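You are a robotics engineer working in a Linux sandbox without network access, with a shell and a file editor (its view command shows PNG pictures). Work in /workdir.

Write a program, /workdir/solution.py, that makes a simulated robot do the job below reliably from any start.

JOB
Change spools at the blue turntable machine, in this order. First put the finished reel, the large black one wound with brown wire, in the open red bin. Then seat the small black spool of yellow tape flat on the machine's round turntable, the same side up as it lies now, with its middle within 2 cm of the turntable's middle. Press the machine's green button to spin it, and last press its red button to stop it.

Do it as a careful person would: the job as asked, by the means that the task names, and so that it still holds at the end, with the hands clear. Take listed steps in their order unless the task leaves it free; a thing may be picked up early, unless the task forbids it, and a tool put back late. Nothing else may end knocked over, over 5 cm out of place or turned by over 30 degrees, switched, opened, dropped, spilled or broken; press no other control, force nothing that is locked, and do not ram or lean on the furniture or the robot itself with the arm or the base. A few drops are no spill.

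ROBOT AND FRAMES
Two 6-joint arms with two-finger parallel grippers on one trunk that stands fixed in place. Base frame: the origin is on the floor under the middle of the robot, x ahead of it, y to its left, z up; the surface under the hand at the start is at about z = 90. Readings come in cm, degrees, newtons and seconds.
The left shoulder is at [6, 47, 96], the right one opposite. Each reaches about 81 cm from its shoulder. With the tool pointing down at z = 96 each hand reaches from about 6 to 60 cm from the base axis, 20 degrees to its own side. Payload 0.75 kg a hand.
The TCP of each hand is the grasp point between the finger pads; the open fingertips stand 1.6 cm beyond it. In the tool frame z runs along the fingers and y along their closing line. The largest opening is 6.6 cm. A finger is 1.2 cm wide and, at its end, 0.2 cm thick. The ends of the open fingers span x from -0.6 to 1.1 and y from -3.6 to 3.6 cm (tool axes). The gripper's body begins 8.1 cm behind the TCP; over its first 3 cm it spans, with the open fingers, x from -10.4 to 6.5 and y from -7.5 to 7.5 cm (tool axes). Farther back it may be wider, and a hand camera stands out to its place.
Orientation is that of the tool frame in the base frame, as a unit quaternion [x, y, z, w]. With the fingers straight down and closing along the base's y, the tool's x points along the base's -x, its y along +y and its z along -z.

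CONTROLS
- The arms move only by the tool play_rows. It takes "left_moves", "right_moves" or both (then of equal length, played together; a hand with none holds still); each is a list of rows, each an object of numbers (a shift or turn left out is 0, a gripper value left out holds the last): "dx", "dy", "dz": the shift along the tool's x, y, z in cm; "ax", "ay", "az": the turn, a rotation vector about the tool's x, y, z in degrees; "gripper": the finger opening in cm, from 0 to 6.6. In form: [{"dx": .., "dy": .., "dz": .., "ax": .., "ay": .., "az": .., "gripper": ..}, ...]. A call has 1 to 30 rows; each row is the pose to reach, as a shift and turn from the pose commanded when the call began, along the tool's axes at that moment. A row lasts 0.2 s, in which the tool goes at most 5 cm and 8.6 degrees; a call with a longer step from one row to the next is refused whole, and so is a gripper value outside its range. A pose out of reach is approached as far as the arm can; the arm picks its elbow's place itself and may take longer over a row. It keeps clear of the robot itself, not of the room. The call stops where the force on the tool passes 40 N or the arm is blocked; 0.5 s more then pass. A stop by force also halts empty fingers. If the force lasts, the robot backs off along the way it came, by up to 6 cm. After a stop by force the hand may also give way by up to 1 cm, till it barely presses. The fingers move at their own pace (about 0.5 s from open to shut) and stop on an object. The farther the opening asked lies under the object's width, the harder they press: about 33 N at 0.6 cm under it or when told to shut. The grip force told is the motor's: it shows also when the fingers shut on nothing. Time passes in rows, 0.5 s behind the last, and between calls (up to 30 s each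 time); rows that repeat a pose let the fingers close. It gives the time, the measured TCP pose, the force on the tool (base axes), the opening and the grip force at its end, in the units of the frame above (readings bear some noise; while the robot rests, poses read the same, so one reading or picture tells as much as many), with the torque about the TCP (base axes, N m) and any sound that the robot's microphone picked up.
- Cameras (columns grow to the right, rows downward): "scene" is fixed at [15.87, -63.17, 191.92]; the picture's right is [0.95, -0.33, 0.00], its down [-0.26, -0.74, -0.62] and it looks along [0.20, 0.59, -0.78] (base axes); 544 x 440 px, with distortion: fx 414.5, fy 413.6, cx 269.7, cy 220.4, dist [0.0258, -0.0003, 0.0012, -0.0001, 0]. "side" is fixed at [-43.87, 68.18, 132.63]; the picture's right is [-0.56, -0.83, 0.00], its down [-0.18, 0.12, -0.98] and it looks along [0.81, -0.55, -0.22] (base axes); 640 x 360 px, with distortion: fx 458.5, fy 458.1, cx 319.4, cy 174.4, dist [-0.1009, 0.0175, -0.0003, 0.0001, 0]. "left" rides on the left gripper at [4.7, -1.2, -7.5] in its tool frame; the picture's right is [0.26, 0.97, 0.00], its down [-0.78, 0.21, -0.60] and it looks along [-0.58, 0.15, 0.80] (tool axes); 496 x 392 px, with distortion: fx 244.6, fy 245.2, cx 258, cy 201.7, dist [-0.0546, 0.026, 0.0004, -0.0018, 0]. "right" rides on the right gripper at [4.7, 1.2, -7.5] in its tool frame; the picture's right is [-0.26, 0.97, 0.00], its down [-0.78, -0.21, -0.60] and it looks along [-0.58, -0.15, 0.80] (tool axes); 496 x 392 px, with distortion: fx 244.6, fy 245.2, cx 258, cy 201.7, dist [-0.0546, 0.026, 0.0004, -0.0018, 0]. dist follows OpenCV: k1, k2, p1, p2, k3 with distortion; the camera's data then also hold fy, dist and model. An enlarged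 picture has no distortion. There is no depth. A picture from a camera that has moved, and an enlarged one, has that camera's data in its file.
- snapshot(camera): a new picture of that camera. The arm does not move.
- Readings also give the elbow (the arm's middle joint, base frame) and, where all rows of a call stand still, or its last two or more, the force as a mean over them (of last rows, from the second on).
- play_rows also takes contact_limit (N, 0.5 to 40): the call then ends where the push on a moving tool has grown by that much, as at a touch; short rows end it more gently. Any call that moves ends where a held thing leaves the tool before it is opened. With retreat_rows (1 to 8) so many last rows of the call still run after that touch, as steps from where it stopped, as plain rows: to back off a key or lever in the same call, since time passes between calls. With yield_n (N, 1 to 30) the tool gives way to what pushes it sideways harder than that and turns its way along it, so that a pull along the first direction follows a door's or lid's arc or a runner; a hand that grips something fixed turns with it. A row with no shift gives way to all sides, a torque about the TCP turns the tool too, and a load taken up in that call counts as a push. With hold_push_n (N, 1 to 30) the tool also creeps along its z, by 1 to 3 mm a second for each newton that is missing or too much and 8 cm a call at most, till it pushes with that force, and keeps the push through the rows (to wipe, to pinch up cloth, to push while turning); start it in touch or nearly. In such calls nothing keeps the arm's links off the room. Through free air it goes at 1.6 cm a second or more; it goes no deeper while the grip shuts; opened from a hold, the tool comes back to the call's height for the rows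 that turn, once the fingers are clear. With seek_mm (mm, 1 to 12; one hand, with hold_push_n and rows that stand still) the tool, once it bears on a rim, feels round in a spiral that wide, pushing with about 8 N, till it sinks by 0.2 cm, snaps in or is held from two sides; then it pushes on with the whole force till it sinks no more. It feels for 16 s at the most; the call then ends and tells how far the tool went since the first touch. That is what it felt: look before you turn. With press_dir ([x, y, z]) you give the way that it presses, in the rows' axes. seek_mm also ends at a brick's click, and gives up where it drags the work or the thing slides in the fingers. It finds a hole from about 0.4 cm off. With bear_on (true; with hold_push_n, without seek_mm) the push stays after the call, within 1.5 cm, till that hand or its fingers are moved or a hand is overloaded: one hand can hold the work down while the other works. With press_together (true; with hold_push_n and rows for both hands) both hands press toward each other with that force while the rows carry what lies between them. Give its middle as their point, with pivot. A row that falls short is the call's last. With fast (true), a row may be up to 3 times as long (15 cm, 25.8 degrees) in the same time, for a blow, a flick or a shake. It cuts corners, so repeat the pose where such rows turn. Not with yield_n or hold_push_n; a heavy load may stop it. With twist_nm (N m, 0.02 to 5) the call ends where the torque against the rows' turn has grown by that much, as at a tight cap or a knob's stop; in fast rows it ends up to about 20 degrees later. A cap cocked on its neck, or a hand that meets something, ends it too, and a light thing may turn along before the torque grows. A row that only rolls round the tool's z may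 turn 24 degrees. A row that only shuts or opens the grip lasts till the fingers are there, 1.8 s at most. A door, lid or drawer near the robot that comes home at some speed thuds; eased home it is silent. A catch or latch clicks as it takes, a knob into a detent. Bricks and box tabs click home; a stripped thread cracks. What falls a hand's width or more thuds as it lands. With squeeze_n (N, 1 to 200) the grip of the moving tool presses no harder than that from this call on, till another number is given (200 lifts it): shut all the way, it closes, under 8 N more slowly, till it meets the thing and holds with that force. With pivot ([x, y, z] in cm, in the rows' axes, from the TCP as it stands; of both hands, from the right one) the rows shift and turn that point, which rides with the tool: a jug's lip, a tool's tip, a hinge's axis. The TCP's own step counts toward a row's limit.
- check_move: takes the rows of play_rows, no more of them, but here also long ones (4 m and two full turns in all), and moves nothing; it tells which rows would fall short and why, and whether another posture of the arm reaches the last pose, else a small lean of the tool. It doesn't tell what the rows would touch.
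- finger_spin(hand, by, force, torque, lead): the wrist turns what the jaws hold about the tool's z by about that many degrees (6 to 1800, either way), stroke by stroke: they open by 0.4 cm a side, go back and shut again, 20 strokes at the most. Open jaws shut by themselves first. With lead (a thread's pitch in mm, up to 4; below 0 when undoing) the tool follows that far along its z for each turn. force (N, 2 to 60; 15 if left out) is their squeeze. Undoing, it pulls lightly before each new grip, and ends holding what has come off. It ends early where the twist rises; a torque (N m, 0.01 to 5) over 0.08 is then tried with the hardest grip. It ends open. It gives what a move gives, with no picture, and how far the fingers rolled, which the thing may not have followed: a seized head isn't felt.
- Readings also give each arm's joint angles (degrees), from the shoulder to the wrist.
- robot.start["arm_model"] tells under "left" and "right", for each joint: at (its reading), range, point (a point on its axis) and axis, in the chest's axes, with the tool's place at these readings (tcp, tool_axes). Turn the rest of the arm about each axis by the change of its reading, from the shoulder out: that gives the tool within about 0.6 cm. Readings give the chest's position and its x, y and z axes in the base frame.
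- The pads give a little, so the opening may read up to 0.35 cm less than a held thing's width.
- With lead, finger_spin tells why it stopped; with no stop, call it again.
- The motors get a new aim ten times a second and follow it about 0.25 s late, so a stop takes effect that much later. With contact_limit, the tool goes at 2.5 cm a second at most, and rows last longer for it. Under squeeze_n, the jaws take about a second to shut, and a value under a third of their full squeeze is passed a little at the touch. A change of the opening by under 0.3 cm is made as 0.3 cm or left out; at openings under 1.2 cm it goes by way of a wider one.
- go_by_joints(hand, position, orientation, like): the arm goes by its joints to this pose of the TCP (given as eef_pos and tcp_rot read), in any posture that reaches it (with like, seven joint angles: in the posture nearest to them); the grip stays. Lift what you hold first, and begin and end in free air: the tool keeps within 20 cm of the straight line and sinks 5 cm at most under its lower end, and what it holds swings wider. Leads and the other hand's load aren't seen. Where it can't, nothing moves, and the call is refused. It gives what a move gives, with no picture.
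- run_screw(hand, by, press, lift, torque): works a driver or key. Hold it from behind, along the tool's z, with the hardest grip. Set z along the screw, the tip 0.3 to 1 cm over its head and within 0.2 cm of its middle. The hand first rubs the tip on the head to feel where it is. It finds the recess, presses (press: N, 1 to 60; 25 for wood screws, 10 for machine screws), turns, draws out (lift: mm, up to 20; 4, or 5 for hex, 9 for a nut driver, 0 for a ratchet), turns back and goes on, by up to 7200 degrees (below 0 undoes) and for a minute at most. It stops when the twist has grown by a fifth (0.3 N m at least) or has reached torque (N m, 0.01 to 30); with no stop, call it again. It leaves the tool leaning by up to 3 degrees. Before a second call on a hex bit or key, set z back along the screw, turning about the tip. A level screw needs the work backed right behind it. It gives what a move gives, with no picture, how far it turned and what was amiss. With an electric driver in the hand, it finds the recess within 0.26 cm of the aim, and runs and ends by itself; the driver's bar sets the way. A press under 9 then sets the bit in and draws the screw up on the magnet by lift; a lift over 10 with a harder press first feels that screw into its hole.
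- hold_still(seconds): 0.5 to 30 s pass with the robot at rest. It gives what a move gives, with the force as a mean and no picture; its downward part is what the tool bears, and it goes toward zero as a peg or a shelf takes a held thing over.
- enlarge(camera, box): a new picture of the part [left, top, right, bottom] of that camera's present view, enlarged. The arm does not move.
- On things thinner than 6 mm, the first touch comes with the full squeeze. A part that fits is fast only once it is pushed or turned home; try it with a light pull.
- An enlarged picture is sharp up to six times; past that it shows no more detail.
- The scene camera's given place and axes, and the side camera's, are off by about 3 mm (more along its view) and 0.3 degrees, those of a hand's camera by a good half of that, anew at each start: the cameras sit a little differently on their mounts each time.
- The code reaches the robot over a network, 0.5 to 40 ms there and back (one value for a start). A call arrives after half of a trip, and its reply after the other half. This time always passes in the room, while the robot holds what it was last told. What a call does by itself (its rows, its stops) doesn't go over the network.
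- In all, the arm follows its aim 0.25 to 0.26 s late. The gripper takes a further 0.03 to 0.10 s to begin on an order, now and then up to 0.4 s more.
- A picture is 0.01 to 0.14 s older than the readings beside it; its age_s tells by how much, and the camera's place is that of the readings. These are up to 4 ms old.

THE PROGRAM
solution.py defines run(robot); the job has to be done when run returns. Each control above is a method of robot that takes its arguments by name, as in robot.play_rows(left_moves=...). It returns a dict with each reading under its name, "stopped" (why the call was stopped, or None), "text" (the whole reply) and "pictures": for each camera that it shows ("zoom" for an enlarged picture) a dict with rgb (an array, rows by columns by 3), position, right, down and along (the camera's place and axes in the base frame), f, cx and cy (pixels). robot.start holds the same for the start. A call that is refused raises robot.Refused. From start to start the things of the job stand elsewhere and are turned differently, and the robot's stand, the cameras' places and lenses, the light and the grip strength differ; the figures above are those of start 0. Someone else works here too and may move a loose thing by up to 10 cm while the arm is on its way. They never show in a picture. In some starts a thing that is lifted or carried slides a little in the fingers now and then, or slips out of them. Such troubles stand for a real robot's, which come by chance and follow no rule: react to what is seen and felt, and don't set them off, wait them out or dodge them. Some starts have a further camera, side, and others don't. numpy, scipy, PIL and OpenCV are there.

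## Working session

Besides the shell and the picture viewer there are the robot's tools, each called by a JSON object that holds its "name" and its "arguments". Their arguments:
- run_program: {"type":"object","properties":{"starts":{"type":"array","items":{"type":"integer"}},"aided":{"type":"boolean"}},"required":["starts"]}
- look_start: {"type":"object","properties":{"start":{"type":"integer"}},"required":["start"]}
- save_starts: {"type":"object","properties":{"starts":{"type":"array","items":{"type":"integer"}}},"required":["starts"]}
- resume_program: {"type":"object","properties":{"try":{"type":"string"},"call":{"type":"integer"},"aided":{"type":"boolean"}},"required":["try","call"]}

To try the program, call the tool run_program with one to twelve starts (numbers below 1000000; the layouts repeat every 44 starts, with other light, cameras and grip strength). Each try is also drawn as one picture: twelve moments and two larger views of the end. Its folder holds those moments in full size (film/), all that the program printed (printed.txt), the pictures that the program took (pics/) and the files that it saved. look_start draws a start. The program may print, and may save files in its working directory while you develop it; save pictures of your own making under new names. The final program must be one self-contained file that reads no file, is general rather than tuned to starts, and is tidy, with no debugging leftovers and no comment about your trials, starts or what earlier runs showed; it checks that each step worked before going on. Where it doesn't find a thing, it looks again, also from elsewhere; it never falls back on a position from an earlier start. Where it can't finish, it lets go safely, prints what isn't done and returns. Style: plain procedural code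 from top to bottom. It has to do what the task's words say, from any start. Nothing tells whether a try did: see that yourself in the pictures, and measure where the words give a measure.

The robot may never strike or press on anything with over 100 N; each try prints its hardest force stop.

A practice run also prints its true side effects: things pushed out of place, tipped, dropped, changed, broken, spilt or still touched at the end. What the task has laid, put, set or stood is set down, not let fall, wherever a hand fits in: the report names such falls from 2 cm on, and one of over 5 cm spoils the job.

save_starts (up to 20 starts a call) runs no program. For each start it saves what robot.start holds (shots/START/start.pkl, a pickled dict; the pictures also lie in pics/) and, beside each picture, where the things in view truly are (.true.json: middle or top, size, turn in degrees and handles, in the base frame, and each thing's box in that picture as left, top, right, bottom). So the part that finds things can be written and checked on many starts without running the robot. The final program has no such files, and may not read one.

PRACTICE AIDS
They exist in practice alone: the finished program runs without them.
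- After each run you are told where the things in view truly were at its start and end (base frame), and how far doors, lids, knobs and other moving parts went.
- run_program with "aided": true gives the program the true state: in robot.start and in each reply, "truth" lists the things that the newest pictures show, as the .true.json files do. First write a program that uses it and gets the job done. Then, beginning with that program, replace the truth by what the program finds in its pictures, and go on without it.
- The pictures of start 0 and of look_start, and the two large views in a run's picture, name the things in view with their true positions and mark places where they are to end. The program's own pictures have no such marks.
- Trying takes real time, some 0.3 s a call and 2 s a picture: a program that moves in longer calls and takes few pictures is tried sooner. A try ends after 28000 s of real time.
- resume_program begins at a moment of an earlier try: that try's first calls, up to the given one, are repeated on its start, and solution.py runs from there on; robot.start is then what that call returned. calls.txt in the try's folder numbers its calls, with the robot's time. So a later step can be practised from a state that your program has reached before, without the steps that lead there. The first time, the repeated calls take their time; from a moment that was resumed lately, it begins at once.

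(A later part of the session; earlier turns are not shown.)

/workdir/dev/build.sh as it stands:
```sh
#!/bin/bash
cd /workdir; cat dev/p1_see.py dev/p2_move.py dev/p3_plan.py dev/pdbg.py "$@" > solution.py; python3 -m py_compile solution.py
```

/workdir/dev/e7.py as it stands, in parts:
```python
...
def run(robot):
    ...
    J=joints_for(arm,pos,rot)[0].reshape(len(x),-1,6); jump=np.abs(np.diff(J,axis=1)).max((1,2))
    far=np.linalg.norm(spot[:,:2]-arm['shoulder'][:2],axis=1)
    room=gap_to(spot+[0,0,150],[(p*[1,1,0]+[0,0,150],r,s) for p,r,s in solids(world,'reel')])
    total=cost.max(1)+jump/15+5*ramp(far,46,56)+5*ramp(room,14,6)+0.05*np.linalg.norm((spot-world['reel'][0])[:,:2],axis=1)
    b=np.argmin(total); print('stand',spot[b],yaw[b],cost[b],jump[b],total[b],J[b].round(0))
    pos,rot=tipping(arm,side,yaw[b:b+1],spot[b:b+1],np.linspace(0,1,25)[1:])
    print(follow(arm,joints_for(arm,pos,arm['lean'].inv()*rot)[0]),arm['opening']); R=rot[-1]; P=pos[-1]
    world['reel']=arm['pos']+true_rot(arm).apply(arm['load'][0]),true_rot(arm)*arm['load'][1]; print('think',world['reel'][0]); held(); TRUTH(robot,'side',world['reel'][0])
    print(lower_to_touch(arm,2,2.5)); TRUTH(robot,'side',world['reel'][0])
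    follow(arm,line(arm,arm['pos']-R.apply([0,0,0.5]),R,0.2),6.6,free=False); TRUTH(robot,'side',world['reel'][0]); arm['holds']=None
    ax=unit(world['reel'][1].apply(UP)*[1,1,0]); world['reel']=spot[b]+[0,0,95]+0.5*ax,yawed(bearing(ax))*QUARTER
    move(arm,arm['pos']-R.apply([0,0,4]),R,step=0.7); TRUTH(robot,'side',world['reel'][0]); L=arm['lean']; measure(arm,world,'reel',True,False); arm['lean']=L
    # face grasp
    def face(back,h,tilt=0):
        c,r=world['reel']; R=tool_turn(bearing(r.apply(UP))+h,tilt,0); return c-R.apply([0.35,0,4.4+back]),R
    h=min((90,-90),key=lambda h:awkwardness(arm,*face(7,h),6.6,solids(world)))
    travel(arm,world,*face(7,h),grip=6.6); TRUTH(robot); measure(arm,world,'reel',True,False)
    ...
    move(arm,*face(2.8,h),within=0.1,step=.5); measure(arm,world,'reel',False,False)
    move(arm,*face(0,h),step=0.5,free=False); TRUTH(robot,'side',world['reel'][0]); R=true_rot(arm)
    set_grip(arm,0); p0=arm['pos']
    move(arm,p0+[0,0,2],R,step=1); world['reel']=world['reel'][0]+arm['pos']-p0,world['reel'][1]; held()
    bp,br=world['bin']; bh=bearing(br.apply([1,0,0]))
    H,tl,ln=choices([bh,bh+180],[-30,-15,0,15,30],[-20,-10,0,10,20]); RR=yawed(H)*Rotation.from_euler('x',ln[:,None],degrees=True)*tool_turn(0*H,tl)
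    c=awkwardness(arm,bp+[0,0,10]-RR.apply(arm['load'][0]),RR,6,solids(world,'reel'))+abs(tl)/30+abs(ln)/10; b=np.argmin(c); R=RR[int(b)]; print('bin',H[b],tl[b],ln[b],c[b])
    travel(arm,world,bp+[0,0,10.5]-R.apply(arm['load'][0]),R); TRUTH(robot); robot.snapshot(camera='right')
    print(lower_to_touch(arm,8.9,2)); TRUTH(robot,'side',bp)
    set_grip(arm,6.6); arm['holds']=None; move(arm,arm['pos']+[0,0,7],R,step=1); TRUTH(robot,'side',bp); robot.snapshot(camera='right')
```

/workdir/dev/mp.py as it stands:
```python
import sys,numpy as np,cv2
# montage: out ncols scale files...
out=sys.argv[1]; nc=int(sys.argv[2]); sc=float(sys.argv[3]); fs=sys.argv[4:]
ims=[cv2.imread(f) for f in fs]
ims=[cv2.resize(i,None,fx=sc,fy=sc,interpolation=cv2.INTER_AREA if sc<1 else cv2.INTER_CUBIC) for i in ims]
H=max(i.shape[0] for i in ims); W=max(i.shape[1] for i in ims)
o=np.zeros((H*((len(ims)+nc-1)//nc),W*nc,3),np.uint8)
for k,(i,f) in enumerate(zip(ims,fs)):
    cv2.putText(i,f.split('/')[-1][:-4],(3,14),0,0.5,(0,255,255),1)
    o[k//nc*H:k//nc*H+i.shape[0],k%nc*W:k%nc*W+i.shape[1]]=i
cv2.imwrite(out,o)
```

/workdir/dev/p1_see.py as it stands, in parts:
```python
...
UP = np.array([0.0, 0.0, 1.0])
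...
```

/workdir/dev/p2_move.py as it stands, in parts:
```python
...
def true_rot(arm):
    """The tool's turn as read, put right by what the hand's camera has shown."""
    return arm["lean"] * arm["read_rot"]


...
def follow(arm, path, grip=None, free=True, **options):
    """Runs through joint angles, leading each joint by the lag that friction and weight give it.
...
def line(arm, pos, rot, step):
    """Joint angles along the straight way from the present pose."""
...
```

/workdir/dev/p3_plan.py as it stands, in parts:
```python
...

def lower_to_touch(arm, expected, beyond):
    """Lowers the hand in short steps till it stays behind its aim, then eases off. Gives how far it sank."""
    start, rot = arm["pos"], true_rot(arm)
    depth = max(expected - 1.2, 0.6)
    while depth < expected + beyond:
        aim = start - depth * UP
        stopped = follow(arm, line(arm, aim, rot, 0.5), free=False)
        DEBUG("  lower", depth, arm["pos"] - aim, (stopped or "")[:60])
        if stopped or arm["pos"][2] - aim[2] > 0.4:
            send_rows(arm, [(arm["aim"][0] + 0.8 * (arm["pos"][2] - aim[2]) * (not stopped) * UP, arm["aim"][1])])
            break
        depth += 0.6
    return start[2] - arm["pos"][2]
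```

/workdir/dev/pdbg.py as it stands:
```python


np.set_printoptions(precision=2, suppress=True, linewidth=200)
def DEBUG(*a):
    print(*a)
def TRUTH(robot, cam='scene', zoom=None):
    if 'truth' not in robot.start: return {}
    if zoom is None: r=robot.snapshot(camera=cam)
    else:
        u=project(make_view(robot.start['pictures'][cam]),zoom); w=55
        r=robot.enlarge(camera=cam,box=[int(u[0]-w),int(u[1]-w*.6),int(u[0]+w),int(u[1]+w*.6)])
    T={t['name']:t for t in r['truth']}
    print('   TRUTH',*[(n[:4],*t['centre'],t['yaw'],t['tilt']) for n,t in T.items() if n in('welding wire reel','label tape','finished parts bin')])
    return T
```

{"name": "run_program", "arguments": {"starts": [0], "aided": true}}

```text
start 0: the program ran to its end; ended at 55 s after 53 calls; force stops 0; side effects: none; picture: runs/011_start0/film.png
truly, at the start (base frame, cm): welding wire reel middle [38.9, -23.1, 93.0], turned -127.0 degrees; finished parts bin middle [55.1, -42.0, 93.7], turned -110.0 degrees; label tape middle [37.6, -4.4, 91.4], turned -126.0 degrees; wheel balancer table top top [60.0, 35.0, 101.7], turned -90.0 degrees; wheel balancer start button middle [31.2, 21.4, 95.0], slid to -0.0 (shut 0.0, open 0.4); wheel balancer stop button middle [31.2, 16.6, 95.0], slid to -0.0 (shut 0.0, open 0.4); wheel balancer table middle [60.0, 35.0, 101.1], turned to 0.0 degrees (shut 0.0, open 360.0); aero bench drawer middle [43.3, -30.0, 77.3], slid to 0.0 (shut 0.0, open 35.1)
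truly, at the end (base frame, cm): welding wire reel middle [45.1, -25.8, 93.0], turned -117.0 degrees; finished parts bin middle [55.0, -42.1, 93.7], turned -110.0 degrees; label tape middle [37.6, -4.4, 91.4], turned -126.0 degrees; wheel balancer table top top [60.0, 35.0, 101.7], turned -90.0 degrees; wheel balancer start button middle [31.2, 21.4, 95.0], slid to -0.0 (shut 0.0, open 0.4); wheel balancer stop button middle [31.2, 16.6, 95.0], slid to -0.0 (shut 0.0, open 0.4); cordless inflator middle [75.0, -24.2, 100.0], turned -90.0 degrees; aero bench drawer middle [43.3, -30.0, 77.3], slid to 0.0 (shut 0.0, open 35.1); wheel weights box middle [86.7, -40.3, 93.5], turned -85.0 degrees; cradle block middle [84.0, -65.0, 92.0]; wheel balancer table middle [60.0, 35.0, 101.1], turned to 0.0 degrees (shut 0.0, open 360.0)
truly, parts that move: wheel balancer start button slides from 0 (shut) to 4 (open) mm: -0 at the start, -0 to -0 on the way, -0 at the end; wheel balancer stop button slides from 0 (shut) to 4 (open) mm: -0 at the start, -0 to -0 on the way, -0 at the end; wheel balancer table turns from 0 (shut) to 360 (open) degrees: 0 at the start, 0 to 0 on the way, 0 at the end; aero bench drawer slides from 0 (shut) to 351 (open) mm: 0 at the start, 0 to 0 on the way, 0 at the end
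 -117.0, 0) ('fini', 55.1, -42.0, 93.7, -110.0, 0) ('labe', 37.6, -4.4, 91.4, -126.0, 0)
   TRUTH ('weld', 45.1, -25.8, 93.0, -117.0, 0) ('fini', 55.1, -42.0, 93.7, -110.0, 0) ('labe', 37.6, -4.4, 91.4, -126.0, 0)
  move right [ 34.33 -17.65  96.79] err [-0.08 -0.02  0.1 ] [ 0.7  0.1 -0. ] [-2.6, -14.1, 2.7] 42.3 
   TRUTH ('weld', 45.1, -25.8, 93.0, -117.0, 0) ('fini', 55.1, -42.0, 93.7, -110.0, 0) ('labe', 37.6, -4.4, 91.4, -126.0, 0)
  seen [ 40.21 -21.86  94.88] 146 lean [-2.15  1.61  0.04] 0.1
  travel right [ 40.4  -21.57 106.28] h 108.0 0.0 7.0 short 0.0 gap 0.3 [ 36.  23.  63.   2.  92. -21.]
   TRUTH ('weld', 45.1, -25.8, 93.0, -117.0, 0) ('fini', 55.1, -42.0, 93.7, -110.0, 0) ('labe', 37.6, -4.4, 91.4, -126.0, 0)
  seen [ 40.75 -21.95  95.1 ] 146 lean [-3.2   0.04 -0.01] 0.04
  move right [ 40.95 -21.66 102.7 ] err [0.12 0.01 0.07] [ 0.2 -0.1  0.1] [1.4, 2.7, 6.6] 50.7 
  seen [ 40.88 -21.88  95.17] 144 lean [-3.53 -0.4  -0.02] 0.03
  move right [ 41.09 -21.6  102.37] err [ 0.07  0.07 -0.24] [-0.1  0.   0.1] [1.9, 2.3, 7.3] 50.7 
  move right [ 41.09 -21.6  102.37] err [ 0.09 -0.05  0.09] [ 0.2 -0.4 -0.2] [9.5, 8.5, -1.1] 50.7 
  seen [ 40.68 -21.72  95.03] 145 lean [-3.34 -0.14 -0.01] 0.05
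  move right [ 40.88 -21.43  99.43] err [-0.05  0.02 -0.08] [ 0.2 -0.3 -0.2] [3.3, 1.9, 6.3] 49.2 
   TRUTH ('weld', 45.1, -25.8, 93.0, -117.0, 0) ('fini', 55.1, -42.0, 93.7, -110.0, 0) ('labe', 37.6, -4.4, 91.4, -126.0, 0)
  grip 0 0.0 25.4 None
  move right [ 40.77 -21.37 101.16] err [-0.08 -0.08  0.29] [ 0.3 -0.2  0.2] [0.1, 1.0, -9.2] 49.9 
held [ 0.44 -0.33  4.02] [-0.    1.   -0.03] 0.05384615384615385
bin 160.0 -15.0 0.0 0.9077426071320538
  travel right [ 53.61 -41.81 107.97] h 112.0 0.0 0.0 short 0.0 gap 1.6 [   8.   26.   57.   -4.   84. -152.]
   TRUTH ('weld', 45.1, -25.8, 93.0, -117.0, 0) ('fini', 55.1, -42.0, 93.7, -110.0, 0) ('labe', 37.6, -4.4, 91.4, -126.0, 0)
  lower 7.7 [ 0.04  0.18 -0.31] 
  lower 8.3 [-0.02  0.12 -0.28] 
  lower 8.9 [-0.01  0.1   0.14] 
  lower 9.5 [ 0.1   0.26 -0.42] 
  lower 10.1 [ 0.06  0.23 -0.27] 
  lower 10.7 [ 0.04  0.22 -0.03] 
10.72999999999999
   TRUTH ('weld', 45.1, -25.8, 93.0, -117.0, 0) ('fini', 55.1, -42.0, 93.7, -110.0, 0) ('labe', 37.6, -4.4, 91.4, -126.0, 0)
  grip 6.6 6.58 0.1 None
  move right [ 53.82 -41.87 103.76] err [-0.01 -0.17  0.15] [ 0.4 -0.3 -0.4] [0.4, -0.2, -9.2] 51.2 
   TRUTH ('weld', 45.1, -25.8, 93.0, -117.0, 0) ('fini', 55.0, -42.1, 93.7, -110.0, 0) ('labe', 37.6, -4.4, 91.4, -126.0, 0)
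```

```bash
cd /workdir; sed -n '22,36p' runs/011_start0/printed.txt | cut -c1-200; python3 dev/mp.py v/a.png 3 0.9 $(ls runs/011_start0/pics/*.png | sed -n '10,12p')
```

```text
stopped in row 24 (right hand): the held thing left the tool; the commanded pose is now the measured one 0.0
think [ 40.01 -21.95  97.21]
held [0.8  3.39 3.7 ] [ 0.   -0.01 -1.  ] 0.20512820512820512
   TRUTH ('weld', 45.1, -25.8, 93.0, -117.0, 0) ('fini', 55.1, -42.0, 93.7, -110.0, 0) ('labe', 37.6, -4.4, 91.4, -126.0, 0)
  lower 0.8 [-0.05 -0.06  0.39] 
  lower 1.4 [0.01 0.03 0.18] 
  lower 2.0 [0.04 0.07 0.28] 
  lower 2.6 [-0.02 -0.01  0.23] 
  lower 3.2 [-0.06 -0.06  0.36] 
  lower 3.8000000000000003 [-0.05 -0.09  0.35] 
  lower 4.4 [0.07 0.02 0.17] 
4.230000000000004
   TRUTH ('weld', 45.1, -25.8, 93.0, -117.0, 0) ('fini', 55.1, -42.0, 93.7, -110.0, 0) ('labe', 37.6, -4.4, 91.4, -126.0, 0)
   TRUTH ('weld', 45.1, -25.8, 93.0, -117.0, 0) ('fini', 55.1, -42.0, 93.7, -110.0, 0) ('labe', 37.6, -4.4, 91.4, -126.0, 0)
  move right [ 34.33 -17.65  96.79] err [-0.08 -0.02  0.1 ] [ 0.7  0.1 -0. ] [-2.6, -14.1, 2.7] 42.3 
```

View /workdir/v/a.png

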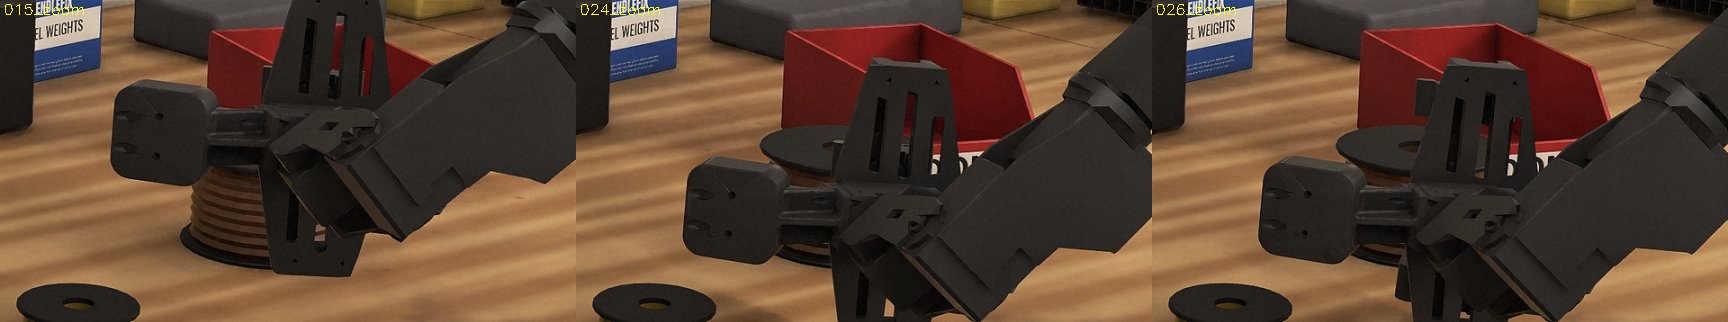

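```bash
cd /workdir; sed -n '3,13p' runs/011_start0/printed.txt | cut -c1-200; sed -n '8,18p' runs/011_start0/calls.txt | cut -c1-250; python3 dev/mp.py v/a.png 2 1.5 runs/010_start0/pics/012_right.png runs/010_start0/pics/015_right.png $(ls runs/011_start0/pics/*.png | sed -n '8,9p')
```

```text
  travel right [ 40.82 -25.29 103.2 ] h 90.0 0.0 0.0 short 0.0 gap 5.5 [32. 21. 71.  0. 87. -4.]
  seen [ 38.79 -22.55  93.13] 0 lean [-1.56 -0.04  0.  ] 0.99
  move right [ 40.71 -24.74  98.93] err [-0.07 -0.14 -0.03] [-0.3 -0.1  0.3] [2.8, 0.6, 6.6] 47.2 
  seen [ 38.71 -22.68  93.01] 0 lean [-2.77  0.67  0.01] 0.99
  move right [ 40.64 -24.86  98.61] err [-0.02 -0.11 -0.05] [-0.1  0.2 -0.3] [15.8, 10.7, 2.9] 46.9 
  move right [ 40.64 -24.86  96.21] err [-0.11  0.08 -0.05] [ 0.2 -0.   0. ] [3.6, 1.3, 5.8] 45.8 
  grip 0 3.78 32.8 None
  move right [ 40.52 -24.83  98.06] err [-0.09  0.   -0.33] [-0.4  0.4  0.2] [1.2, 0.1, -11.9] 46.5 
held [0.25 3.   3.  ] [ 0. -0. -1.] 1.0
stand [ 40. -22.   0.] 20.0 [0.02 0.02 0.02 0.02 0.02 0.02 0.02 0.02 0.01 0.01] 8.433657648542882 0.6639640286501653 [[ 37.  22.  78.  -8.  80.   1.]
 [ 42.  22.  77. -17.  82.   5.]
8 7.9 s play_rows
9 9.0 s play_rows
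10 9.0 s snapshot
11 15.7 s play_rows
12 15.7 s snapshot
13 15.8 s enlarge
14 16.7 s play_rows
15 17.6 s play_rows
16 18.5 s play_rows
17 19.5 s play_rows
18 20.4 s play_rows
```

View /workdir/v/a.png

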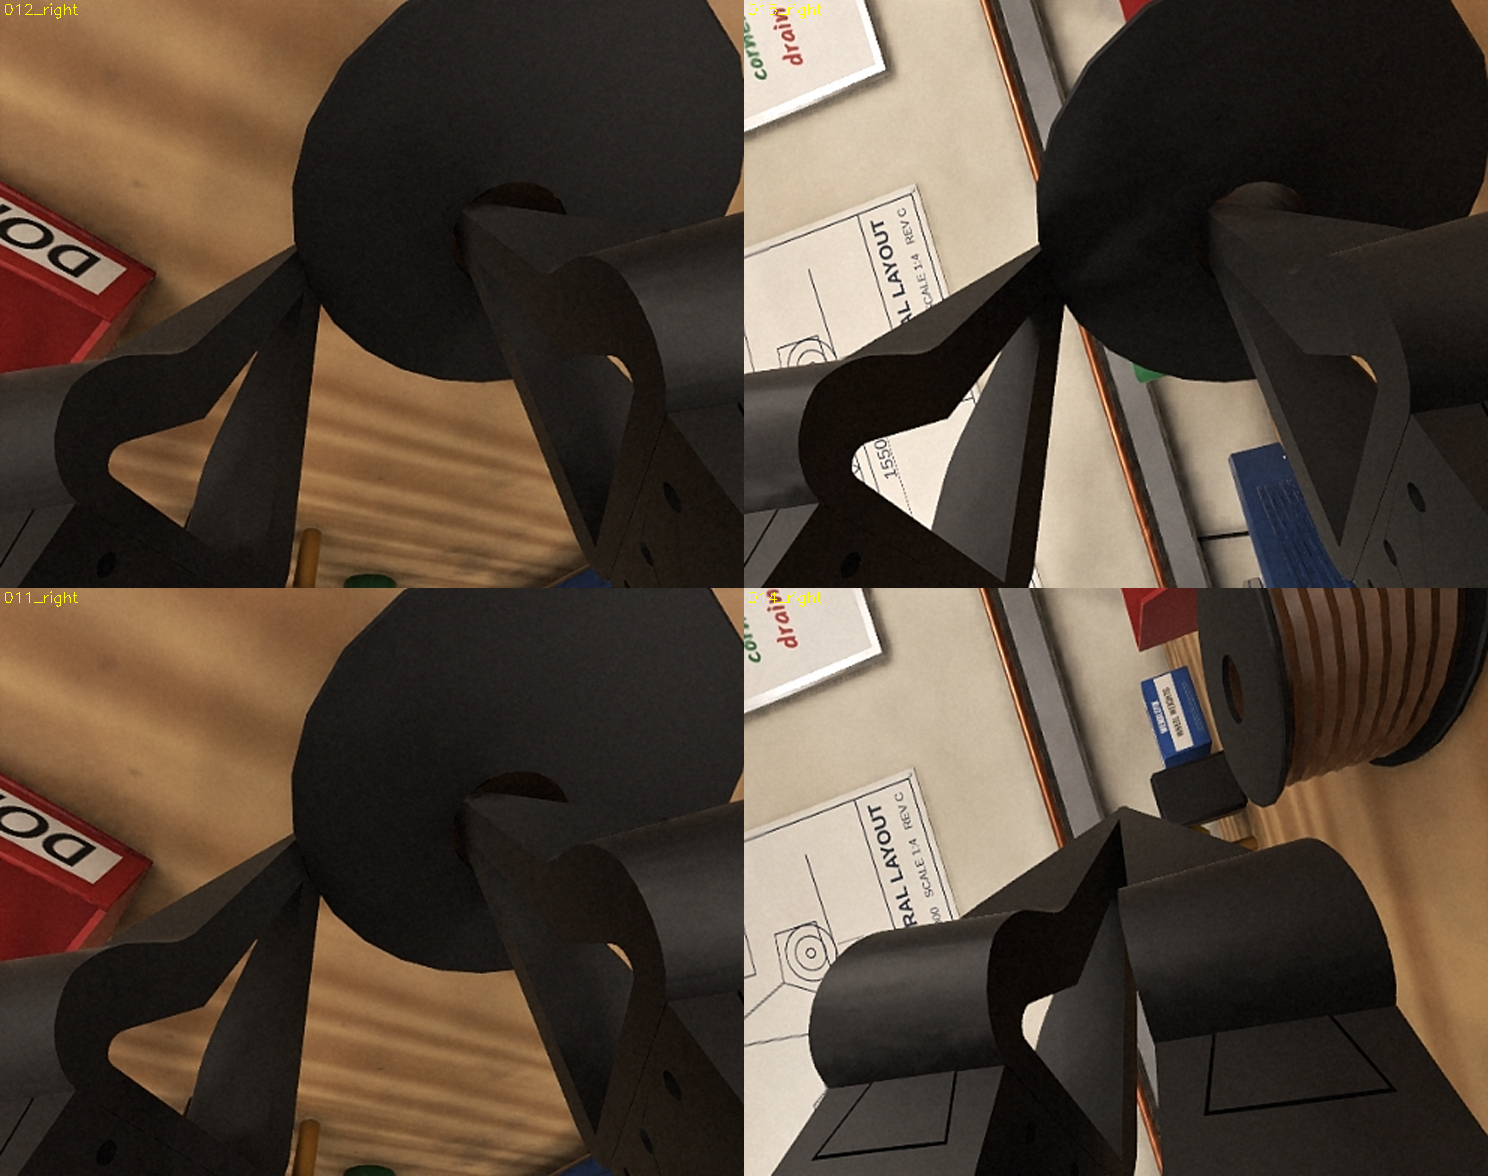

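```bash
cd /workdir; python3 - <<'EOF'
s=open('dev/p3_plan.py').read()
s=s[:s.index("def lower_to_touch")]+'''def lower_to_touch(arm, expected):
    """Lowers the hand till it, or what it holds, meets something about that far down. Gives how far it sank."""
    start, rot = arm["pos"], true_rot(arm)
    follow(arm, line(arm, start - 0.7 * UP, rot, 0.35), free=False)
    for depth, step in ((expected - 1.5, 0.5), (expected + 2, 0.25), (expected + 2, 0.25)):
        if start[2] - arm["pos"][2] < min(depth - 0.5, expected - 0.6):
            stopped = follow(arm, line(arm, start - depth * UP, rot, step), free=False, contact_limit=8)
            DEBUG("  lower", depth, arm["pos"] - start, arm["reply"][arm["side"] + "_ft_force"], (stopped or "")[:90])
    return start[2] - arm["pos"][2]
'''
open('dev/p3_plan.py','w').write(s)
s=open('dev/e7.py').read()
s=s.replace("lower_to_touch(arm,2,2.5)","lower_to_touch(arm,2)").replace("lower_to_touch(arm,8.9,2)","lower_to_touch(arm,8.9)")
open('dev/e7.py','w').write(s)
EOF
dev/build.sh dev/e7.py
```

```text
(no output)
```

{"name": "run_program", "arguments": {"starts": [0,6,22], "aided": true}}

```text
start 0: the program ran to its end; ended at 56 s after 47 calls; force stops 0; side effects: none; picture: runs/012_start0/film.png
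truly, at the start (base frame, cm): welding wire reel middle [38.9, -23.1, 93.0], turned -127.0 degrees; finished parts bin middle [55.1, -42.0, 93.7], turned -110.0 degrees; label tape middle [37.6, -4.4, 91.4], turned -126.0 degrees; wheel balancer table top top [60.0, 35.0, 101.7], turned -90.0 degrees; wheel balancer start button middle [31.2, 21.4, 95.0], slid to -0.0 (shut 0.0, open 0.4); wheel balancer stop button middle [31.2, 16.6, 95.0], slid to -0.0 (shut 0.0, open 0.4); wheel balancer table middle [60.0, 35.0, 101.1], turned to 0.0 degrees (shut 0.0, open 360.0); aero bench drawer middle [43.3, -30.0, 77.3], slid to 0.0 (shut 0.0, open 35.1)
truly, at the end (base frame, cm): welding wire reel middle [37.7, -22.6, 93.0], turned -128.0 degrees; finished parts bin middle [55.1, -42.0, 93.7], turned -110.0 degrees; label tape middle [37.6, -4.4, 91.4], turned -126.0 degrees; wheel balancer table top top [60.0, 35.0, 101.7], turned -90.0 degrees; wheel balancer start button middle [31.2, 21.4, 95.0], slid to -0.0 (shut 0.0, open 0.4); wheel balancer stop button middle [31.2, 16.6, 95.0], slid to -0.0 (shut 0.0, open 0.4); cordless inflator middle [75.0, -24.2, 100.0], turned -90.0 degrees; aero bench drawer middle [43.3, -30.0, 77.3], slid to 0.0 (shut 0.0, open 35.1); wheel weights box middle [86.7, -40.3, 93.5], turned -85.0 degrees; cradle block middle [84.0, -65.0, 92.0]; wheel balancer table middle [60.0, 35.0, 101.1], turned to 0.0 degrees (shut 0.0, open 360.0)
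truly, parts that move: wheel balancer start button slides from 0 (shut) to 4 (open) mm: -0 at the start, -0 to -0 on the way, -0 at the end; wheel balancer stop button slides from 0 (shut) to 4 (open) mm: -0 at the start, -0 to -0 on the way, -0 at the end; wheel balancer table turns from 0 (shut) to 360 (open) degrees: 0 at the start, 0 to 0 on the way, 0 at the end; aero bench drawer slides from 0 (shut) to 351 (open) mm: 0 at the start, 0 to 0 on the way, 0 at the end
-126.0, 0)
  lower 4 [-0.09 -0.21 -3.96] [1.9, 3.9, 5.7] 
3.960000000000008
   TRUTH ('weld', 39.0, -23.2, 93.0, -127.0, 0) ('fini', 55.1, -42.0, 93.7, -110.0, 0) ('labe', 37.6, -4.4, 91.4, -126.0, 0)
   TRUTH ('weld', 38.8, -22.8, 93.6, -127.0, 7) ('fini', 55.1, -42.0, 93.7, -110.0, 0) ('labe', 37.6, -4.4, 91.4, -126.0, 0)
  move right [ 32.4  -16.46  99.5 ] err [-0.04 -0.09 -0.03] [-0.1  0.2 -0.4] [-2.2, -15.1, 2.6] 43.1 
   TRUTH ('weld', 37.7, -22.6, 93.0, -128.0, 0) ('fini', 55.1, -42.0, 93.7, -110.0, 0) ('labe', 37.6, -4.4, 91.4, -126.0, 0)
  seen [ 39.34 -24.22  95.03] 134 lean [0.56 4.21 0.12] 0.36
  travel right [ 39.59 -23.98 106.43] h 104.0 7.0 7.0 short 0.0 gap 2.8 [ 34.  19.  68.   2.  90. -10.]
   TRUTH ('weld', 37.7, -22.6, 93.0, -128.0, 0) ('fini', 55.1, -42.0, 93.7, -110.0, 0) ('labe', 37.6, -4.4, 91.4, -126.0, 0)
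  seen [ 38.24 -23.1   94.53] 131 lean [-2.11  1.56  0.03] 0.11
  move right [ 38.51 -22.87 102.13] err [ 0.17 -0.07  0.04] [-0.  -0.1  0.1] [2.4, 0.5, 7.4] 48.2 
  move right [ 38.51 -22.87 102.13] err [0.02 0.   0.03] [-0.2 -0.2  0.2] [14.6, 10.9, 5.4] 48.2 
  seen [ 38.09 -23.1   94.47] 131 lean [-1.93  1.71  0.04] 0.02
  move right [ 38.35 -22.87 101.67] err [-0.06 -0.02  0.04] [ 0.1 -0.1  0.1] [16.3, 10.1, 4.4] 47.8 
  seen [ 38.05 -23.16  94.47] 130 lean [-1.58  2.01  0.05] 0.02
  move right [ 38.32 -22.93  98.87] err [ 0.03 -0.03 -0.04] [-0.1  0.1 -0.2] [3.4, 0.7, 6.5] 46.3 
   TRUTH ('weld', 37.7, -22.6, 93.0, -128.0, 0) ('fini', 55.1, -42.0, 93.7, -110.0, 0) ('labe', 37.6, -4.4, 91.4, -126.0, 0)
  grip 0 0.0 25.9 None
  move right [ 38.3  -22.91 100.64] err [0.21 0.15 0.17] [ 0.  -0.5  0.1] [-0.2, -0.2, -9.1] 47.3 
held [ 0.36 -0.01  4.16] [ 0.    1.   -0.01] 0.0
bin 160.0 -15.0 0.0 0.9724943021696522
  travel right [ 53.75 -41.52 108.13] h 112.0 0.0 0.0 short 0.0 gap 1.5 [   9.   25.   58.   -6.   82. -151.]
   TRUTH ('weld', 37.7, -22.6, 93.0, -128.0, 0) ('fini', 55.1, -42.0, 93.7, -110.0, 0) ('labe', 37.6, -4.4, 91.4, -126.0, 0)
  lower 7.4 [ 0.   -0.03 -7.67] [2.7, 0.8, 6.3] 
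  lower 10.9 [ -0.09  -0.01 -11.1 ] [3.6, -0.6, 7.3] 
11.099999999999994
   TRUTH ('weld', 37.7, -22.6, 93.0, -128.0, 0) ('fini', 55.1, -42.0, 93.7, -110.0, 0) ('labe', 37.6, -4.4, 91.4, -126.0, 0)
  grip 6.6 6.6 0.1 None
  move right [ 53.57 -41.61 103.61] err [-0.07 -0.21  0.05] [-0.2  0.2  0.1] [-0.9, -0.6, -8.8] 51.0 
   TRUTH ('weld', 37.7, -22.6, 93.0, -128.0, 0) ('fini', 55.1, -42.0, 93.7, -110.0, 0) ('labe', 37.6, -4.4, 91.4, -126.0, 0)

start 6: the program ran to its end; ended at 58 s after 49 calls; force stops 0; side effects: none; picture: runs/012_start6/film.png
truly, at the start (base frame, cm): welding wire reel middle [51.8, -5.9, 93.0], turned 112.0 degrees; finished parts bin middle [42.6, -34.1, 93.7], turned -102.0 degrees; label tape middle [38.9, -3.2, 91.4], turned -84.0 degrees; wheel balancer table top top [70.0, 35.0, 101.7], turned -90.0 degrees; wheel balancer start button middle [41.2, 21.4, 95.0], slid to -0.0 (shut 0.0, open 0.4); wheel balancer stop button middle [41.2, 16.6, 95.0], slid to -0.0 (shut 0.0, open 0.4)
truly, at the end (base frame, cm): welding wire reel middle [59.7, -8.2, 93.0], turned 109.0 degrees; finished parts bin middle [42.6, -34.1, 93.7], turned -102.0 degrees; label tape middle [38.9, -3.2, 91.4], turned -84.0 degrees; wheel balancer table top top [70.0, 35.0, 101.7], turned -90.0 degrees; wheel balancer start button middle [41.2, 21.4, 95.0], slid to -0.0 (shut 0.0, open 0.4); wheel balancer stop button middle [41.2, 16.6, 95.0], slid to -0.0 (shut 0.0, open 0.4); aero bench drawer middle [53.3, -30.0, 77.3], slid to 0.0 (shut 0.0, open 35.1); cordless inflator middle [80.6, -21.5, 100.0], turned -90.0 degrees
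truly, parts that move: wheel balancer start button slides from 0 (shut) to 4 (open) mm: -0 at the start, -0 to -0 on the way, -0 at the end; wheel balancer stop button slides from 0 (shut) to 4 (open) mm: -0 at the start, -0 to -0 on the way, -0 at the end; aero bench drawer slides from 0 (shut) to 351 (open) mm: 0 at the start, 0 to 0 on the way, 0 at the end
940298507
   TRUTH ('weld', 59.7, -8.2, 93.0, 109.0, 0) ('fini', 42.6, -34.1, 93.7, -102.0, 0) ('labe', 38.9, -3.2, 91.4, -84.0, 0)
  lower 4 [-0.05  0.02 -3.83] [-1.3, 5.6, 8.2] 
3.8299999999999983
   TRUTH ('weld', 59.7, -8.2, 93.0, 109.0, 0) ('fini', 42.6, -34.1, 93.7, -102.0, 0) ('labe', 38.9, -3.2, 91.4, -84.0, 0)
   TRUTH ('weld', 59.7, -8.2, 93.0, 109.0, 0) ('fini', 42.6, -34.1, 93.7, -102.0, 0) ('labe', 38.9, -3.2, 91.4, -84.0, 0)
  move right [ 39.08 -13.05  97.9 ] err [ 0.08 -0.22  0.21] [ 0.4 -0.1 -0.5] [6.7, 14.2, -7.3] 40.7 
   TRUTH ('weld', 59.7, -8.2, 93.0, 109.0, 0) ('fini', 42.6, -34.1, 93.7, -102.0, 0) ('labe', 38.9, -3.2, 91.4, -84.0, 0)
  seen [ 45.81 -17.62  95.54] 129 lean [ 1.85  1.02 -0.01] 0.09
  travel right [ 46.09 -17.4  106.94] h 112.0 0.0 0.0 short 0.0 gap 0.8 [ 37.  44.  28.  -2. 108.  -2.]
   TRUTH ('weld', 59.7, -8.2, 93.0, 109.0, 0) ('fini', 42.6, -34.1, 93.7, -102.0, 0) ('labe', 38.9, -3.2, 91.4, -84.0, 0)
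  seen [ 45.81 -17.62  95.54] 129 lean [ 1.65  0.86 -0.  ] 0.0
  move right [ 46.09 -17.4  103.14] err [0.12 0.05 0.13] [ 0.  -0.1 -0.1] [20.9, 16.8, 8.1] 56.7 
  seen [ 45.81 -17.62  95.54] 129 lean [ 1.65  0.86 -0.  ] 0.0
  move right [ 46.09 -17.4  102.74] err [ 0.08  0.02 -0.01] [ 0.  -0.1 -0.2] [21.9, 15.3, 7.2] 56.5 
  seen [ 45.81 -17.62  95.54] 129 lean [ 1.65  0.86 -0.  ] 0.0
  move right [ 46.09 -17.4   99.94] err [-0.01 -0.06 -0.08] [ 0.  -0.1 -0.2] [19.7, 15.6, 4.5] 55.3 
   TRUTH ('weld', 59.7, -8.2, 93.0, 109.0, 0) ('fini', 42.6, -34.1, 93.7, -102.0, 0) ('labe', 38.9, -3.2, 91.4, -84.0, 0)
  grip 0 0.0 26.3 None
  move right [ 46.07 -17.46 101.89] err [-0.02 -0.02 -0.09] [-0.   0.1 -0.1] [-18.6, -13.4, -6.6] 56.1 
held [0.3  0.03 4.35] [0.01 1.   0.  ] 0.0
bin 168.0 0.0 0.0 0.00084438506747068
  travel right [ 42.32 -34.   108.55] h 112.0 0.0 0.0 short 0.0 gap 1.5 [  21.   16.   67.   -2.   96. -148.]
   TRUTH ('weld', 59.7, -8.2, 93.0, 109.0, 0) ('fini', 42.6, -34.1, 93.7, -102.0, 0) ('labe', 38.9, -3.2, 91.4, -84.0, 0)
  lower 7.4 [-0.12  0.17 -7.41] [0.0, -1.1, 4.1] 
  lower 10.9 [ -0.06  -0.08 -10.92] [0.5, 0.5, 5.7] 
10.920000000000002
   TRUTH ('weld', 59.7, -8.2, 93.0, 109.0, 0) ('fini', 42.6, -34.1, 93.7, -102.0, 0) ('labe', 38.9, -3.2, 91.4, -84.0, 0)
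  grip 6.6 6.57 0.1 None
  move right [ 42.12 -34.2  104.84] err [-0.07 -0.1   0.52] [ 0.2 -0.7 -0.3] [-0.6, -0.5, -6.6] 48.0 
   TRUTH ('weld', 59.7, -8.2, 93.0, 109.0, 0) ('fini', 42.6, -34.1, 93.7, -102.0, 0) ('labe', 38.9, -3.2, 91.4, -84.0, 0)

start 22: the program ran to its end; ended at 60 s after 53 calls; force stops 0; side effects: none; picture: runs/012_start22/film.png
truly, at the start (base frame, cm): welding wire reel middle [59.1, -8.9, 93.0], turned 7.0 degrees; finished parts bin middle [47.6, -23.8, 93.7], turned -70.0 degrees; label tape middle [44.1, 3.5, 91.4], turned -166.0 degrees; wheel balancer table top top [65.0, 40.0, 101.7], turned -90.0 degrees; wheel balancer start button middle [36.2, 26.4, 95.0], slid to -0.0 (shut 0.0, open 0.4); wheel balancer stop button middle [36.2, 21.6, 95.0], slid to -0.0 (shut 0.0, open 0.4); wheel balancer table middle [65.0, 40.0, 101.1], turned to 0.0 degrees (shut 0.0, open 360.0)
truly, at the end (base frame, cm): welding wire reel middle [34.2, -11.8, 93.0], turned 64.0 degrees; finished parts bin middle [47.6, -23.8, 93.7], turned -70.0 degrees; label tape middle [44.1, 3.5, 91.4], turned -166.0 degrees; wheel balancer table top top [65.0, 40.0, 101.7], turned -90.0 degrees; wheel balancer start button middle [36.2, 26.4, 95.0], slid to -0.0 (shut 0.0, open 0.4); wheel balancer stop button middle [36.2, 21.6, 95.0], slid to -0.0 (shut 0.0, open 0.4); aero bench drawer middle [48.3, -25.0, 77.3], slid to 0.0 (shut 0.0, open 35.1); cordless inflator middle [87.4, -16.5, 100.0], turned -90.0 degrees; wheel balancer table middle [65.0, 40.0, 101.1], turned to 0.0 degrees (shut 0.0, open 360.0)
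truly, parts that move: wheel balancer start button slides from 0 (shut) to 4 (open) mm: -0 at the start, -0 to -0 on the way, -0 at the end; wheel balancer stop button slides from 0 (shut) to 4 (open) mm: -0 at the start, -0 to -0 on the way, -0 at the end; wheel balancer table turns from 0 (shut) to 360 (open) degrees: 0 at the start, 0 to 0 on the way, 0 at the end; aero bench drawer slides from 0 (shut) to 351 (open) mm: 0 at the start, 0 to 0 on the way, 0 at the end
8, 95.1, 58.0, 87) ('fini', 47.6, -23.8, 93.7, -70.0, 0) ('labe', 44.1, 3.5, 91.4, -166.0, 0)
   TRUTH ('weld', 41.4, -10.9, 94.9, 62.0, 90) ('fini', 47.6, -23.8, 93.7, -70.0, 0) ('labe', 44.1, 3.5, 91.4, -166.0, 0)
  move right [33.62 -9.15 99.32] err [ 0.08 -0.23  0.77] [ 1.6  0.7 -0.8] [5.3, 15.7, -7.9] 38.7 
   TRUTH ('weld', 37.7, -10.5, 95.3, 71.0, 82) ('fini', 47.6, -23.8, 93.7, -70.0, 0) ('labe', 44.1, 3.5, 91.4, -166.0, 0)
  seen [39.94 -8.78 95.9 ] 153 lean [-1.29 -1.08 -0.01] 0.11
  travel right [ 39.78  -9.09 107.3 ] h 104.0 7.0 0.0 short 1.1 gap 0.5 [ 48.  47.  22.   0. 110. 165.]
   TRUTH ('weld', 34.2, -11.8, 93.0, 64.0, 0) ('fini', 47.6, -23.8, 93.7, -70.0, 0) ('labe', 44.1, 3.5, 91.4, -166.0, 0)
  seen [38.52 -7.34 95.54] 150 lean [-0.24  0.91  0.  ] 0.09
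  move right [ 38.35  -7.64 103.14] err [0.14 0.11 0.19] [-0.1  0.3 -0. ] [21.1, 24.4, 10.0] 57.7 
  seen [37.98 -7.42 95.52] 150 lean [-0.42  0.58  0.  ] 0.05
  move right [ 37.81  -7.72 102.72] err [ 0.07 -0.05  0.01] [-0.2 -0.2 -0.2] [19.8, 22.0, 8.3] 57.2 
  seen [37.73 -7.66 95.28] 152 lean [-0.43  0.57  0.  ] 0.06
  move right [37.56 -7.97 99.68] err [-0.25 -0.09 -0.08] [0.2 0.3 0. ] [17.3, 20.5, 6.3] 55.5 
   TRUTH ('weld', 34.2, -11.8, 93.0, 64.0, 0) ('fini', 47.6, -23.8, 93.7, -70.0, 0) ('labe', 44.1, 3.5, 91.4, -166.0, 0)
  grip 0 0.0 18.9 None
  move right [ 37.3   -8.11 101.62] err [-0.16 -0.25 -0.79] [-0.7  0.3  0.2] [-7.4, -9.6, -8.7] 56.1 
held [ 0.82 -0.1   4.32] [ 0.01 -1.   -0.  ] 0.05384615384615385
bin 19.999999999999996 15.0 0.0 0.7871452754519416
  travel right [ 47.26 -23.82 108.58] h 112.0 0.0 0.0 short 0.0 gap 1.3 [30. 24. 59. -3. 82. 11.]
   TRUTH ('weld', 34.2, -11.8, 93.0, 64.0, 0) ('fini', 47.6, -23.8, 93.7, -70.0, 0) ('labe', 44.1, 3.5, 91.4, -166.0, 0)
  lower 7.4 [-0.21 -0.22 -6.8 ] [5.4, 2.4, 6.2] 
  lower 10.9 [-0.42 -0.26 -7.59] [4.7, 3.4, 1.1] stopped in row 4 (right hand): the force on the tool changed by as much as was asked; the 
  lower 10.9 [-0.56 -0.37 -8.27] [-4.0, -2.4, -6.0] stopped in row 2 (right hand): the force on the tool changed by as much as was asked; the 
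8.269999999999996
   TRUTH ('weld', 34.2, -11.8, 93.0, 64.0, 0) ('fini', 47.6, -23.8, 93.7, -70.0, 0) ('labe', 44.1, 3.5, 91.4, -166.0, 0)
  grip 6.6 6.55 0.0 None
  move right [ 46.58 -24.38 107.06] err [-0.45  0.04  0.19] [ 0.8 -1.5  0.2] [-8.0, -5.7, -9.7] 51.3 
   TRUTH ('weld', 34.2, -11.8, 93.0, 64.0, 0) ('fini', 47.6, -23.8, 93.7, -70.0, 0) ('labe', 44.1, 3.5, 91.4, -166.0, 0)
```

```bash
cd /workdir; for s in 0 6 22; do echo == $s; grep -v '^ \[' runs/012_start$s/printed.txt | sed -n '3,24p' | sed "s/('fini.*//" | cut -c1-170; done
```

```text
== 0
  travel right [ 40.82 -25.29 103.2 ] h 90.0 0.0 0.0 short 0.0 gap 5.5 [32. 21. 71.  0. 87. -4.]
  seen [ 38.77 -22.58  93.12] 0 lean [-1.81  0.18  0.  ] 0.99
  move right [ 40.69 -24.77  98.92] err [-0.1  -0.12 -0.2 ] [-0.6  0.1  0.2] [2.6, 1.0, 6.6] 47.1 
  seen [ 38.69 -22.68  93.01] 0 lean [-2.83  0.94  0.01] 1.0
  move right [ 40.61 -24.87  98.61] err [-0.04 -0.1  -0.06] [-0.1 -0.1 -0.2] [15.6, 10.6, 2.8] 46.9 
  move right [ 40.61 -24.87  96.21] err [-0.01 -0.09  0.12] [ 0.2 -0.1 -0.4] [2.5, 2.1, 6.0] 45.8 
  grip 0 3.81 32.7 None
  move right [ 40.6  -24.99  98.19] err [0.12 0.06 0.06] [ 0.3 -0.   0.1] [-3.2, -0.6, -2.4] 46.5 stopped in row 3 (right hand): the held thing left the tool; the comma
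  move right [ 40.6  -24.99  98.19] err [-0.03  0.06  0.22] [ 0.3 -0.1  0.1] [16.0, 8.5, 0.5] 46.5 
held [0.31 2.87 5.08] [-0.03 -0.   -1.  ] 0.5441176470588235
stand [ 40. -22.   0.] 20.0 [0.02 0.02 0.02 0.02 0.02 0.02 0.02 0.02 0.02 0.02] 8.42317260768766 0.6569197303320657 [[ 38.  21.  76.  -8.  83.   1.]
None 0.0
think [ 39.94 -21.83  97.43]
held [1.2  2.78 6.09] [-0.04  0.03 -1.  ] 0.5
   TRUTH ('weld', 39.0, -23.2, 93.0, -127.0, 0) 
  lower 4 [-0.09 -0.21 -3.96] [1.9, 3.9, 5.7] 
3.960000000000008
   TRUTH ('weld', 39.0, -23.2, 93.0, -127.0, 0) 
   TRUTH ('weld', 38.8, -22.8, 93.6, -127.0, 7) 
  move right [ 32.4  -16.46  99.5 ] err [-0.04 -0.09 -0.03] [-0.1  0.2 -0.4] [-2.2, -15.1, 2.6] 43.1 
   TRUTH ('weld', 37.7, -22.6, 93.0, -128.0, 0) 
  seen [ 39.34 -24.22  95.03] 134 lean [0.56 4.21 0.12] 0.36
== 6
  travel right [ 50.74 -10.75 102.34] h 90.0 0.0 0.0 short 0.0 gap 4.6 [38. 32. 64.  3. 49. -5.]
  seen [53.75 -6.65 92.76] 0 lean [2.29 0.84 0.  ] 0.95
  move right [54.57 -9.81 98.49] err [ 0.12 -0.24  0.01] [-0.3 -0.4 -0.1] [-15.4, -10.9, -2.1] 53.2 
  move right [54.57 -9.81 98.49] err [ 0.03  0.06 -0.04] [-0.2 -0.   0.2] [-16.4, -12.8, -3.7] 53.2 
  seen [53.6  -6.59 92.81] 0 lean [ 1.65  0.86 -0.  ] 0.04
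  move right [54.5  -9.68 98.38] err [-0.08 -0.03 -0.46] [-0.6  0.4  0.2] [16.0, 11.9, 2.1] 53.2 
  move right [54.5  -9.68 98.38] err [-0.08 -0.02 -0.59] [-0.3  0.5 -0.1] [16.2, 13.6, 0.3] 53.2 
  move right [54.5  -9.68 98.38] err [0.17 0.11 0.09] [ 0.3  0.  -0.1] [8.1, 7.2, -2.0] 53.2 
  move right [54.5  -9.68 98.38] err [-0.    0.07 -0.11] [ 0.1 -0.   0. ] [19.4, 14.0, 2.4] 53.2 
  move right [55.53 -8.76 96.41] err [0.11 0.02 1.18] [ 0.3 -1.4  0.1] [-14.3, -11.7, 6.2] 53.8 
  grip 0 0.0 25.5 None
  move right [55.8  -8.72 99.59] err [-0.02 -0.12 -0.41] [-0.1  0.4 -0.4] [1.1, 1.0, -7.9] 54.7 
held [3.96 3.58 3.77] [-0.59  0.02 -0.81] 0.25
stand [ 46. -18.   0.] 0.0 [0.77 0.46 0.22 0.06 0.02 0.01 0.01 0.   0.   0.  ] 11.54009009197459 5.658889412902033 [[ 40.  40.  54.  -8.  50.  -2.]
None 0.0
think [ 46.01 -18.28  97.  ]
held [4.61 3.53 3.87] [-0.59  0.01 -0.81] 0.04477611940298507
   TRUTH ('weld', 59.7, -8.2, 93.0, 109.0, 0) 
  lower 4 [-0.05  0.02 -3.83] [-1.3, 5.6, 8.2] 
3.8299999999999983
   TRUTH ('weld', 59.7, -8.2, 93.0, 109.0, 0) 
   TRUTH ('weld', 59.7, -8.2, 93.0, 109.0, 0) 
== 22
  travel right [ 57.52 -13.6  102.34] h 104.0 0.0 7.0 short 0.0 gap 4.6 [32. 41. 50.  2. 54. -4.]
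  seen [59.2  -8.66 92.96] 0 lean [-0.74  0.27  0.  ] 0.98
  move right [ 59.68 -11.89  98.7 ] err [ 0.22 -0.02  0.17] [-0.2 -0.3  0.1] [-21.7, -13.1, -5.1] 56.0 
  move right [ 59.68 -11.89  98.7 ] err [ 0.06  0.09 -0.39] [-0.2  0.2  0. ] [22.1, 13.1, 4.2] 56.0 
  move right [ 59.68 -11.89  98.7 ] err [-0.02  0.09 -0.59] [-0.1  0.4  0.1] [23.9, 16.4, 2.1] 56.0 
  move right [ 59.68 -11.89  98.7 ] err [-0.05 -0.12 -0.35] [-0.2  0.7 -0.3] [4.2, 2.5, -6.4] 56.0 
  seen [59.11 -8.68 93.09] 0 lean [-0.56  0.34  0.  ] 0.97
  move right [ 59.68 -11.84  98.66] err [0.14 0.   0.18] [ 0.4 -0.3 -0. ] [15.9, 10.4, -0.1] 56.1 
  move right [ 59.68 -11.84  98.66] err [0.05 0.03 0.21] [ 0.  -0.3 -0. ] [8.5, 3.8, -3.5] 56.1 
  move right [ 59.68 -11.84  98.66] err [-0.13 -0.05 -0.3 ] [-0.4  0.2 -0.1] [25.0, 15.6, 3.7] 56.1 
  move right [ 59.68 -11.84  98.66] err [-0.07 -0.13 -0.19] [0.1 0.3 0.1] [-3.8, -1.7, -8.8] 56.1 
  move right [ 60.79 -11.04  96.69] err [ 0.14 -0.05 -0.01] [-0.8 -0.3  0.1] [-19.8, -13.2, -2.9] 56.7 
  grip 0 4.05 22.6 None
  move right [ 61.05 -10.94  98.8 ] err [ 0.03  0.09 -0.44] [0.  0.1 0.1] [-26.4, -16.5, -9.5] 57.7 
held [1.79 2.9  3.33] [-0.52  0.01 -0.85] 0.9361702127659575
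stand [ 41. -10.   0.] 20.0 [1.83 1.12 0.55 0.64 0.08 0.01 0.01 0.01 0.01 0.  ] 11.525645415060517 8.494664032401653 [[ 37.  48.  42.  -8.  55.  -1.]
None 3.99
think [ 41.16 -10.24  97.07]
held [1.82 2.91 3.37] [-0.52  0.   -0.86] 0.925531914893617
   TRUTH ('weld', 41.4, -10.7, 97.1, 57.0, 85) 
  lower 4 [ 0.02 -0.11 -2.15] [-1.4, 2.5, -0.6] stopped in row 9 (right hand): the force on the tool changed by as much as was asked; the 
2.1499999999999915
```

```bash
cd /workdir; grep -v '^ \[' runs/012_start22/printed.txt | sed -n '24,30p' | sed "s/('fini.*//" | cut -c1-170; ls runs/012_start22/pics/*.png | sed -n '8,14p'; python3 dev/mp.py v/a.png 3 1 $(ls runs/012_start22/pics/*.png | sed -n '9,14p')
```

```text
2.1499999999999915
   TRUTH ('weld', 41.5, -10.8, 95.1, 58.0, 87) 
   TRUTH ('weld', 41.4, -10.9, 94.9, 62.0, 90) 
  move right [33.62 -9.15 99.32] err [ 0.08 -0.23  0.77] [ 1.6  0.7 -0.8] [5.3, 15.7, -7.9] 38.7 
   TRUTH ('weld', 37.7, -10.5, 95.3, 71.0, 82) 
  seen [39.94 -8.78 95.9 ] 153 lean [-1.29 -1.08 -0.01] 0.11
  travel right [ 39.78  -9.09 107.3 ] h 104.0 7.0 0.0 short 1.1 gap 0.5 [ 48.  47.  22.   0. 110. 165.]
runs/012_start22/pics/018_right.png
runs/012_start22/pics/021_right.png
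runs/012_start22/pics/022_zoom.png
runs/012_start22/pics/025_zoom.png
runs/012_start22/pics/027_zoom.png
runs/012_start22/pics/030_zoom.png
runs/012_start22/pics/031_right.png
```

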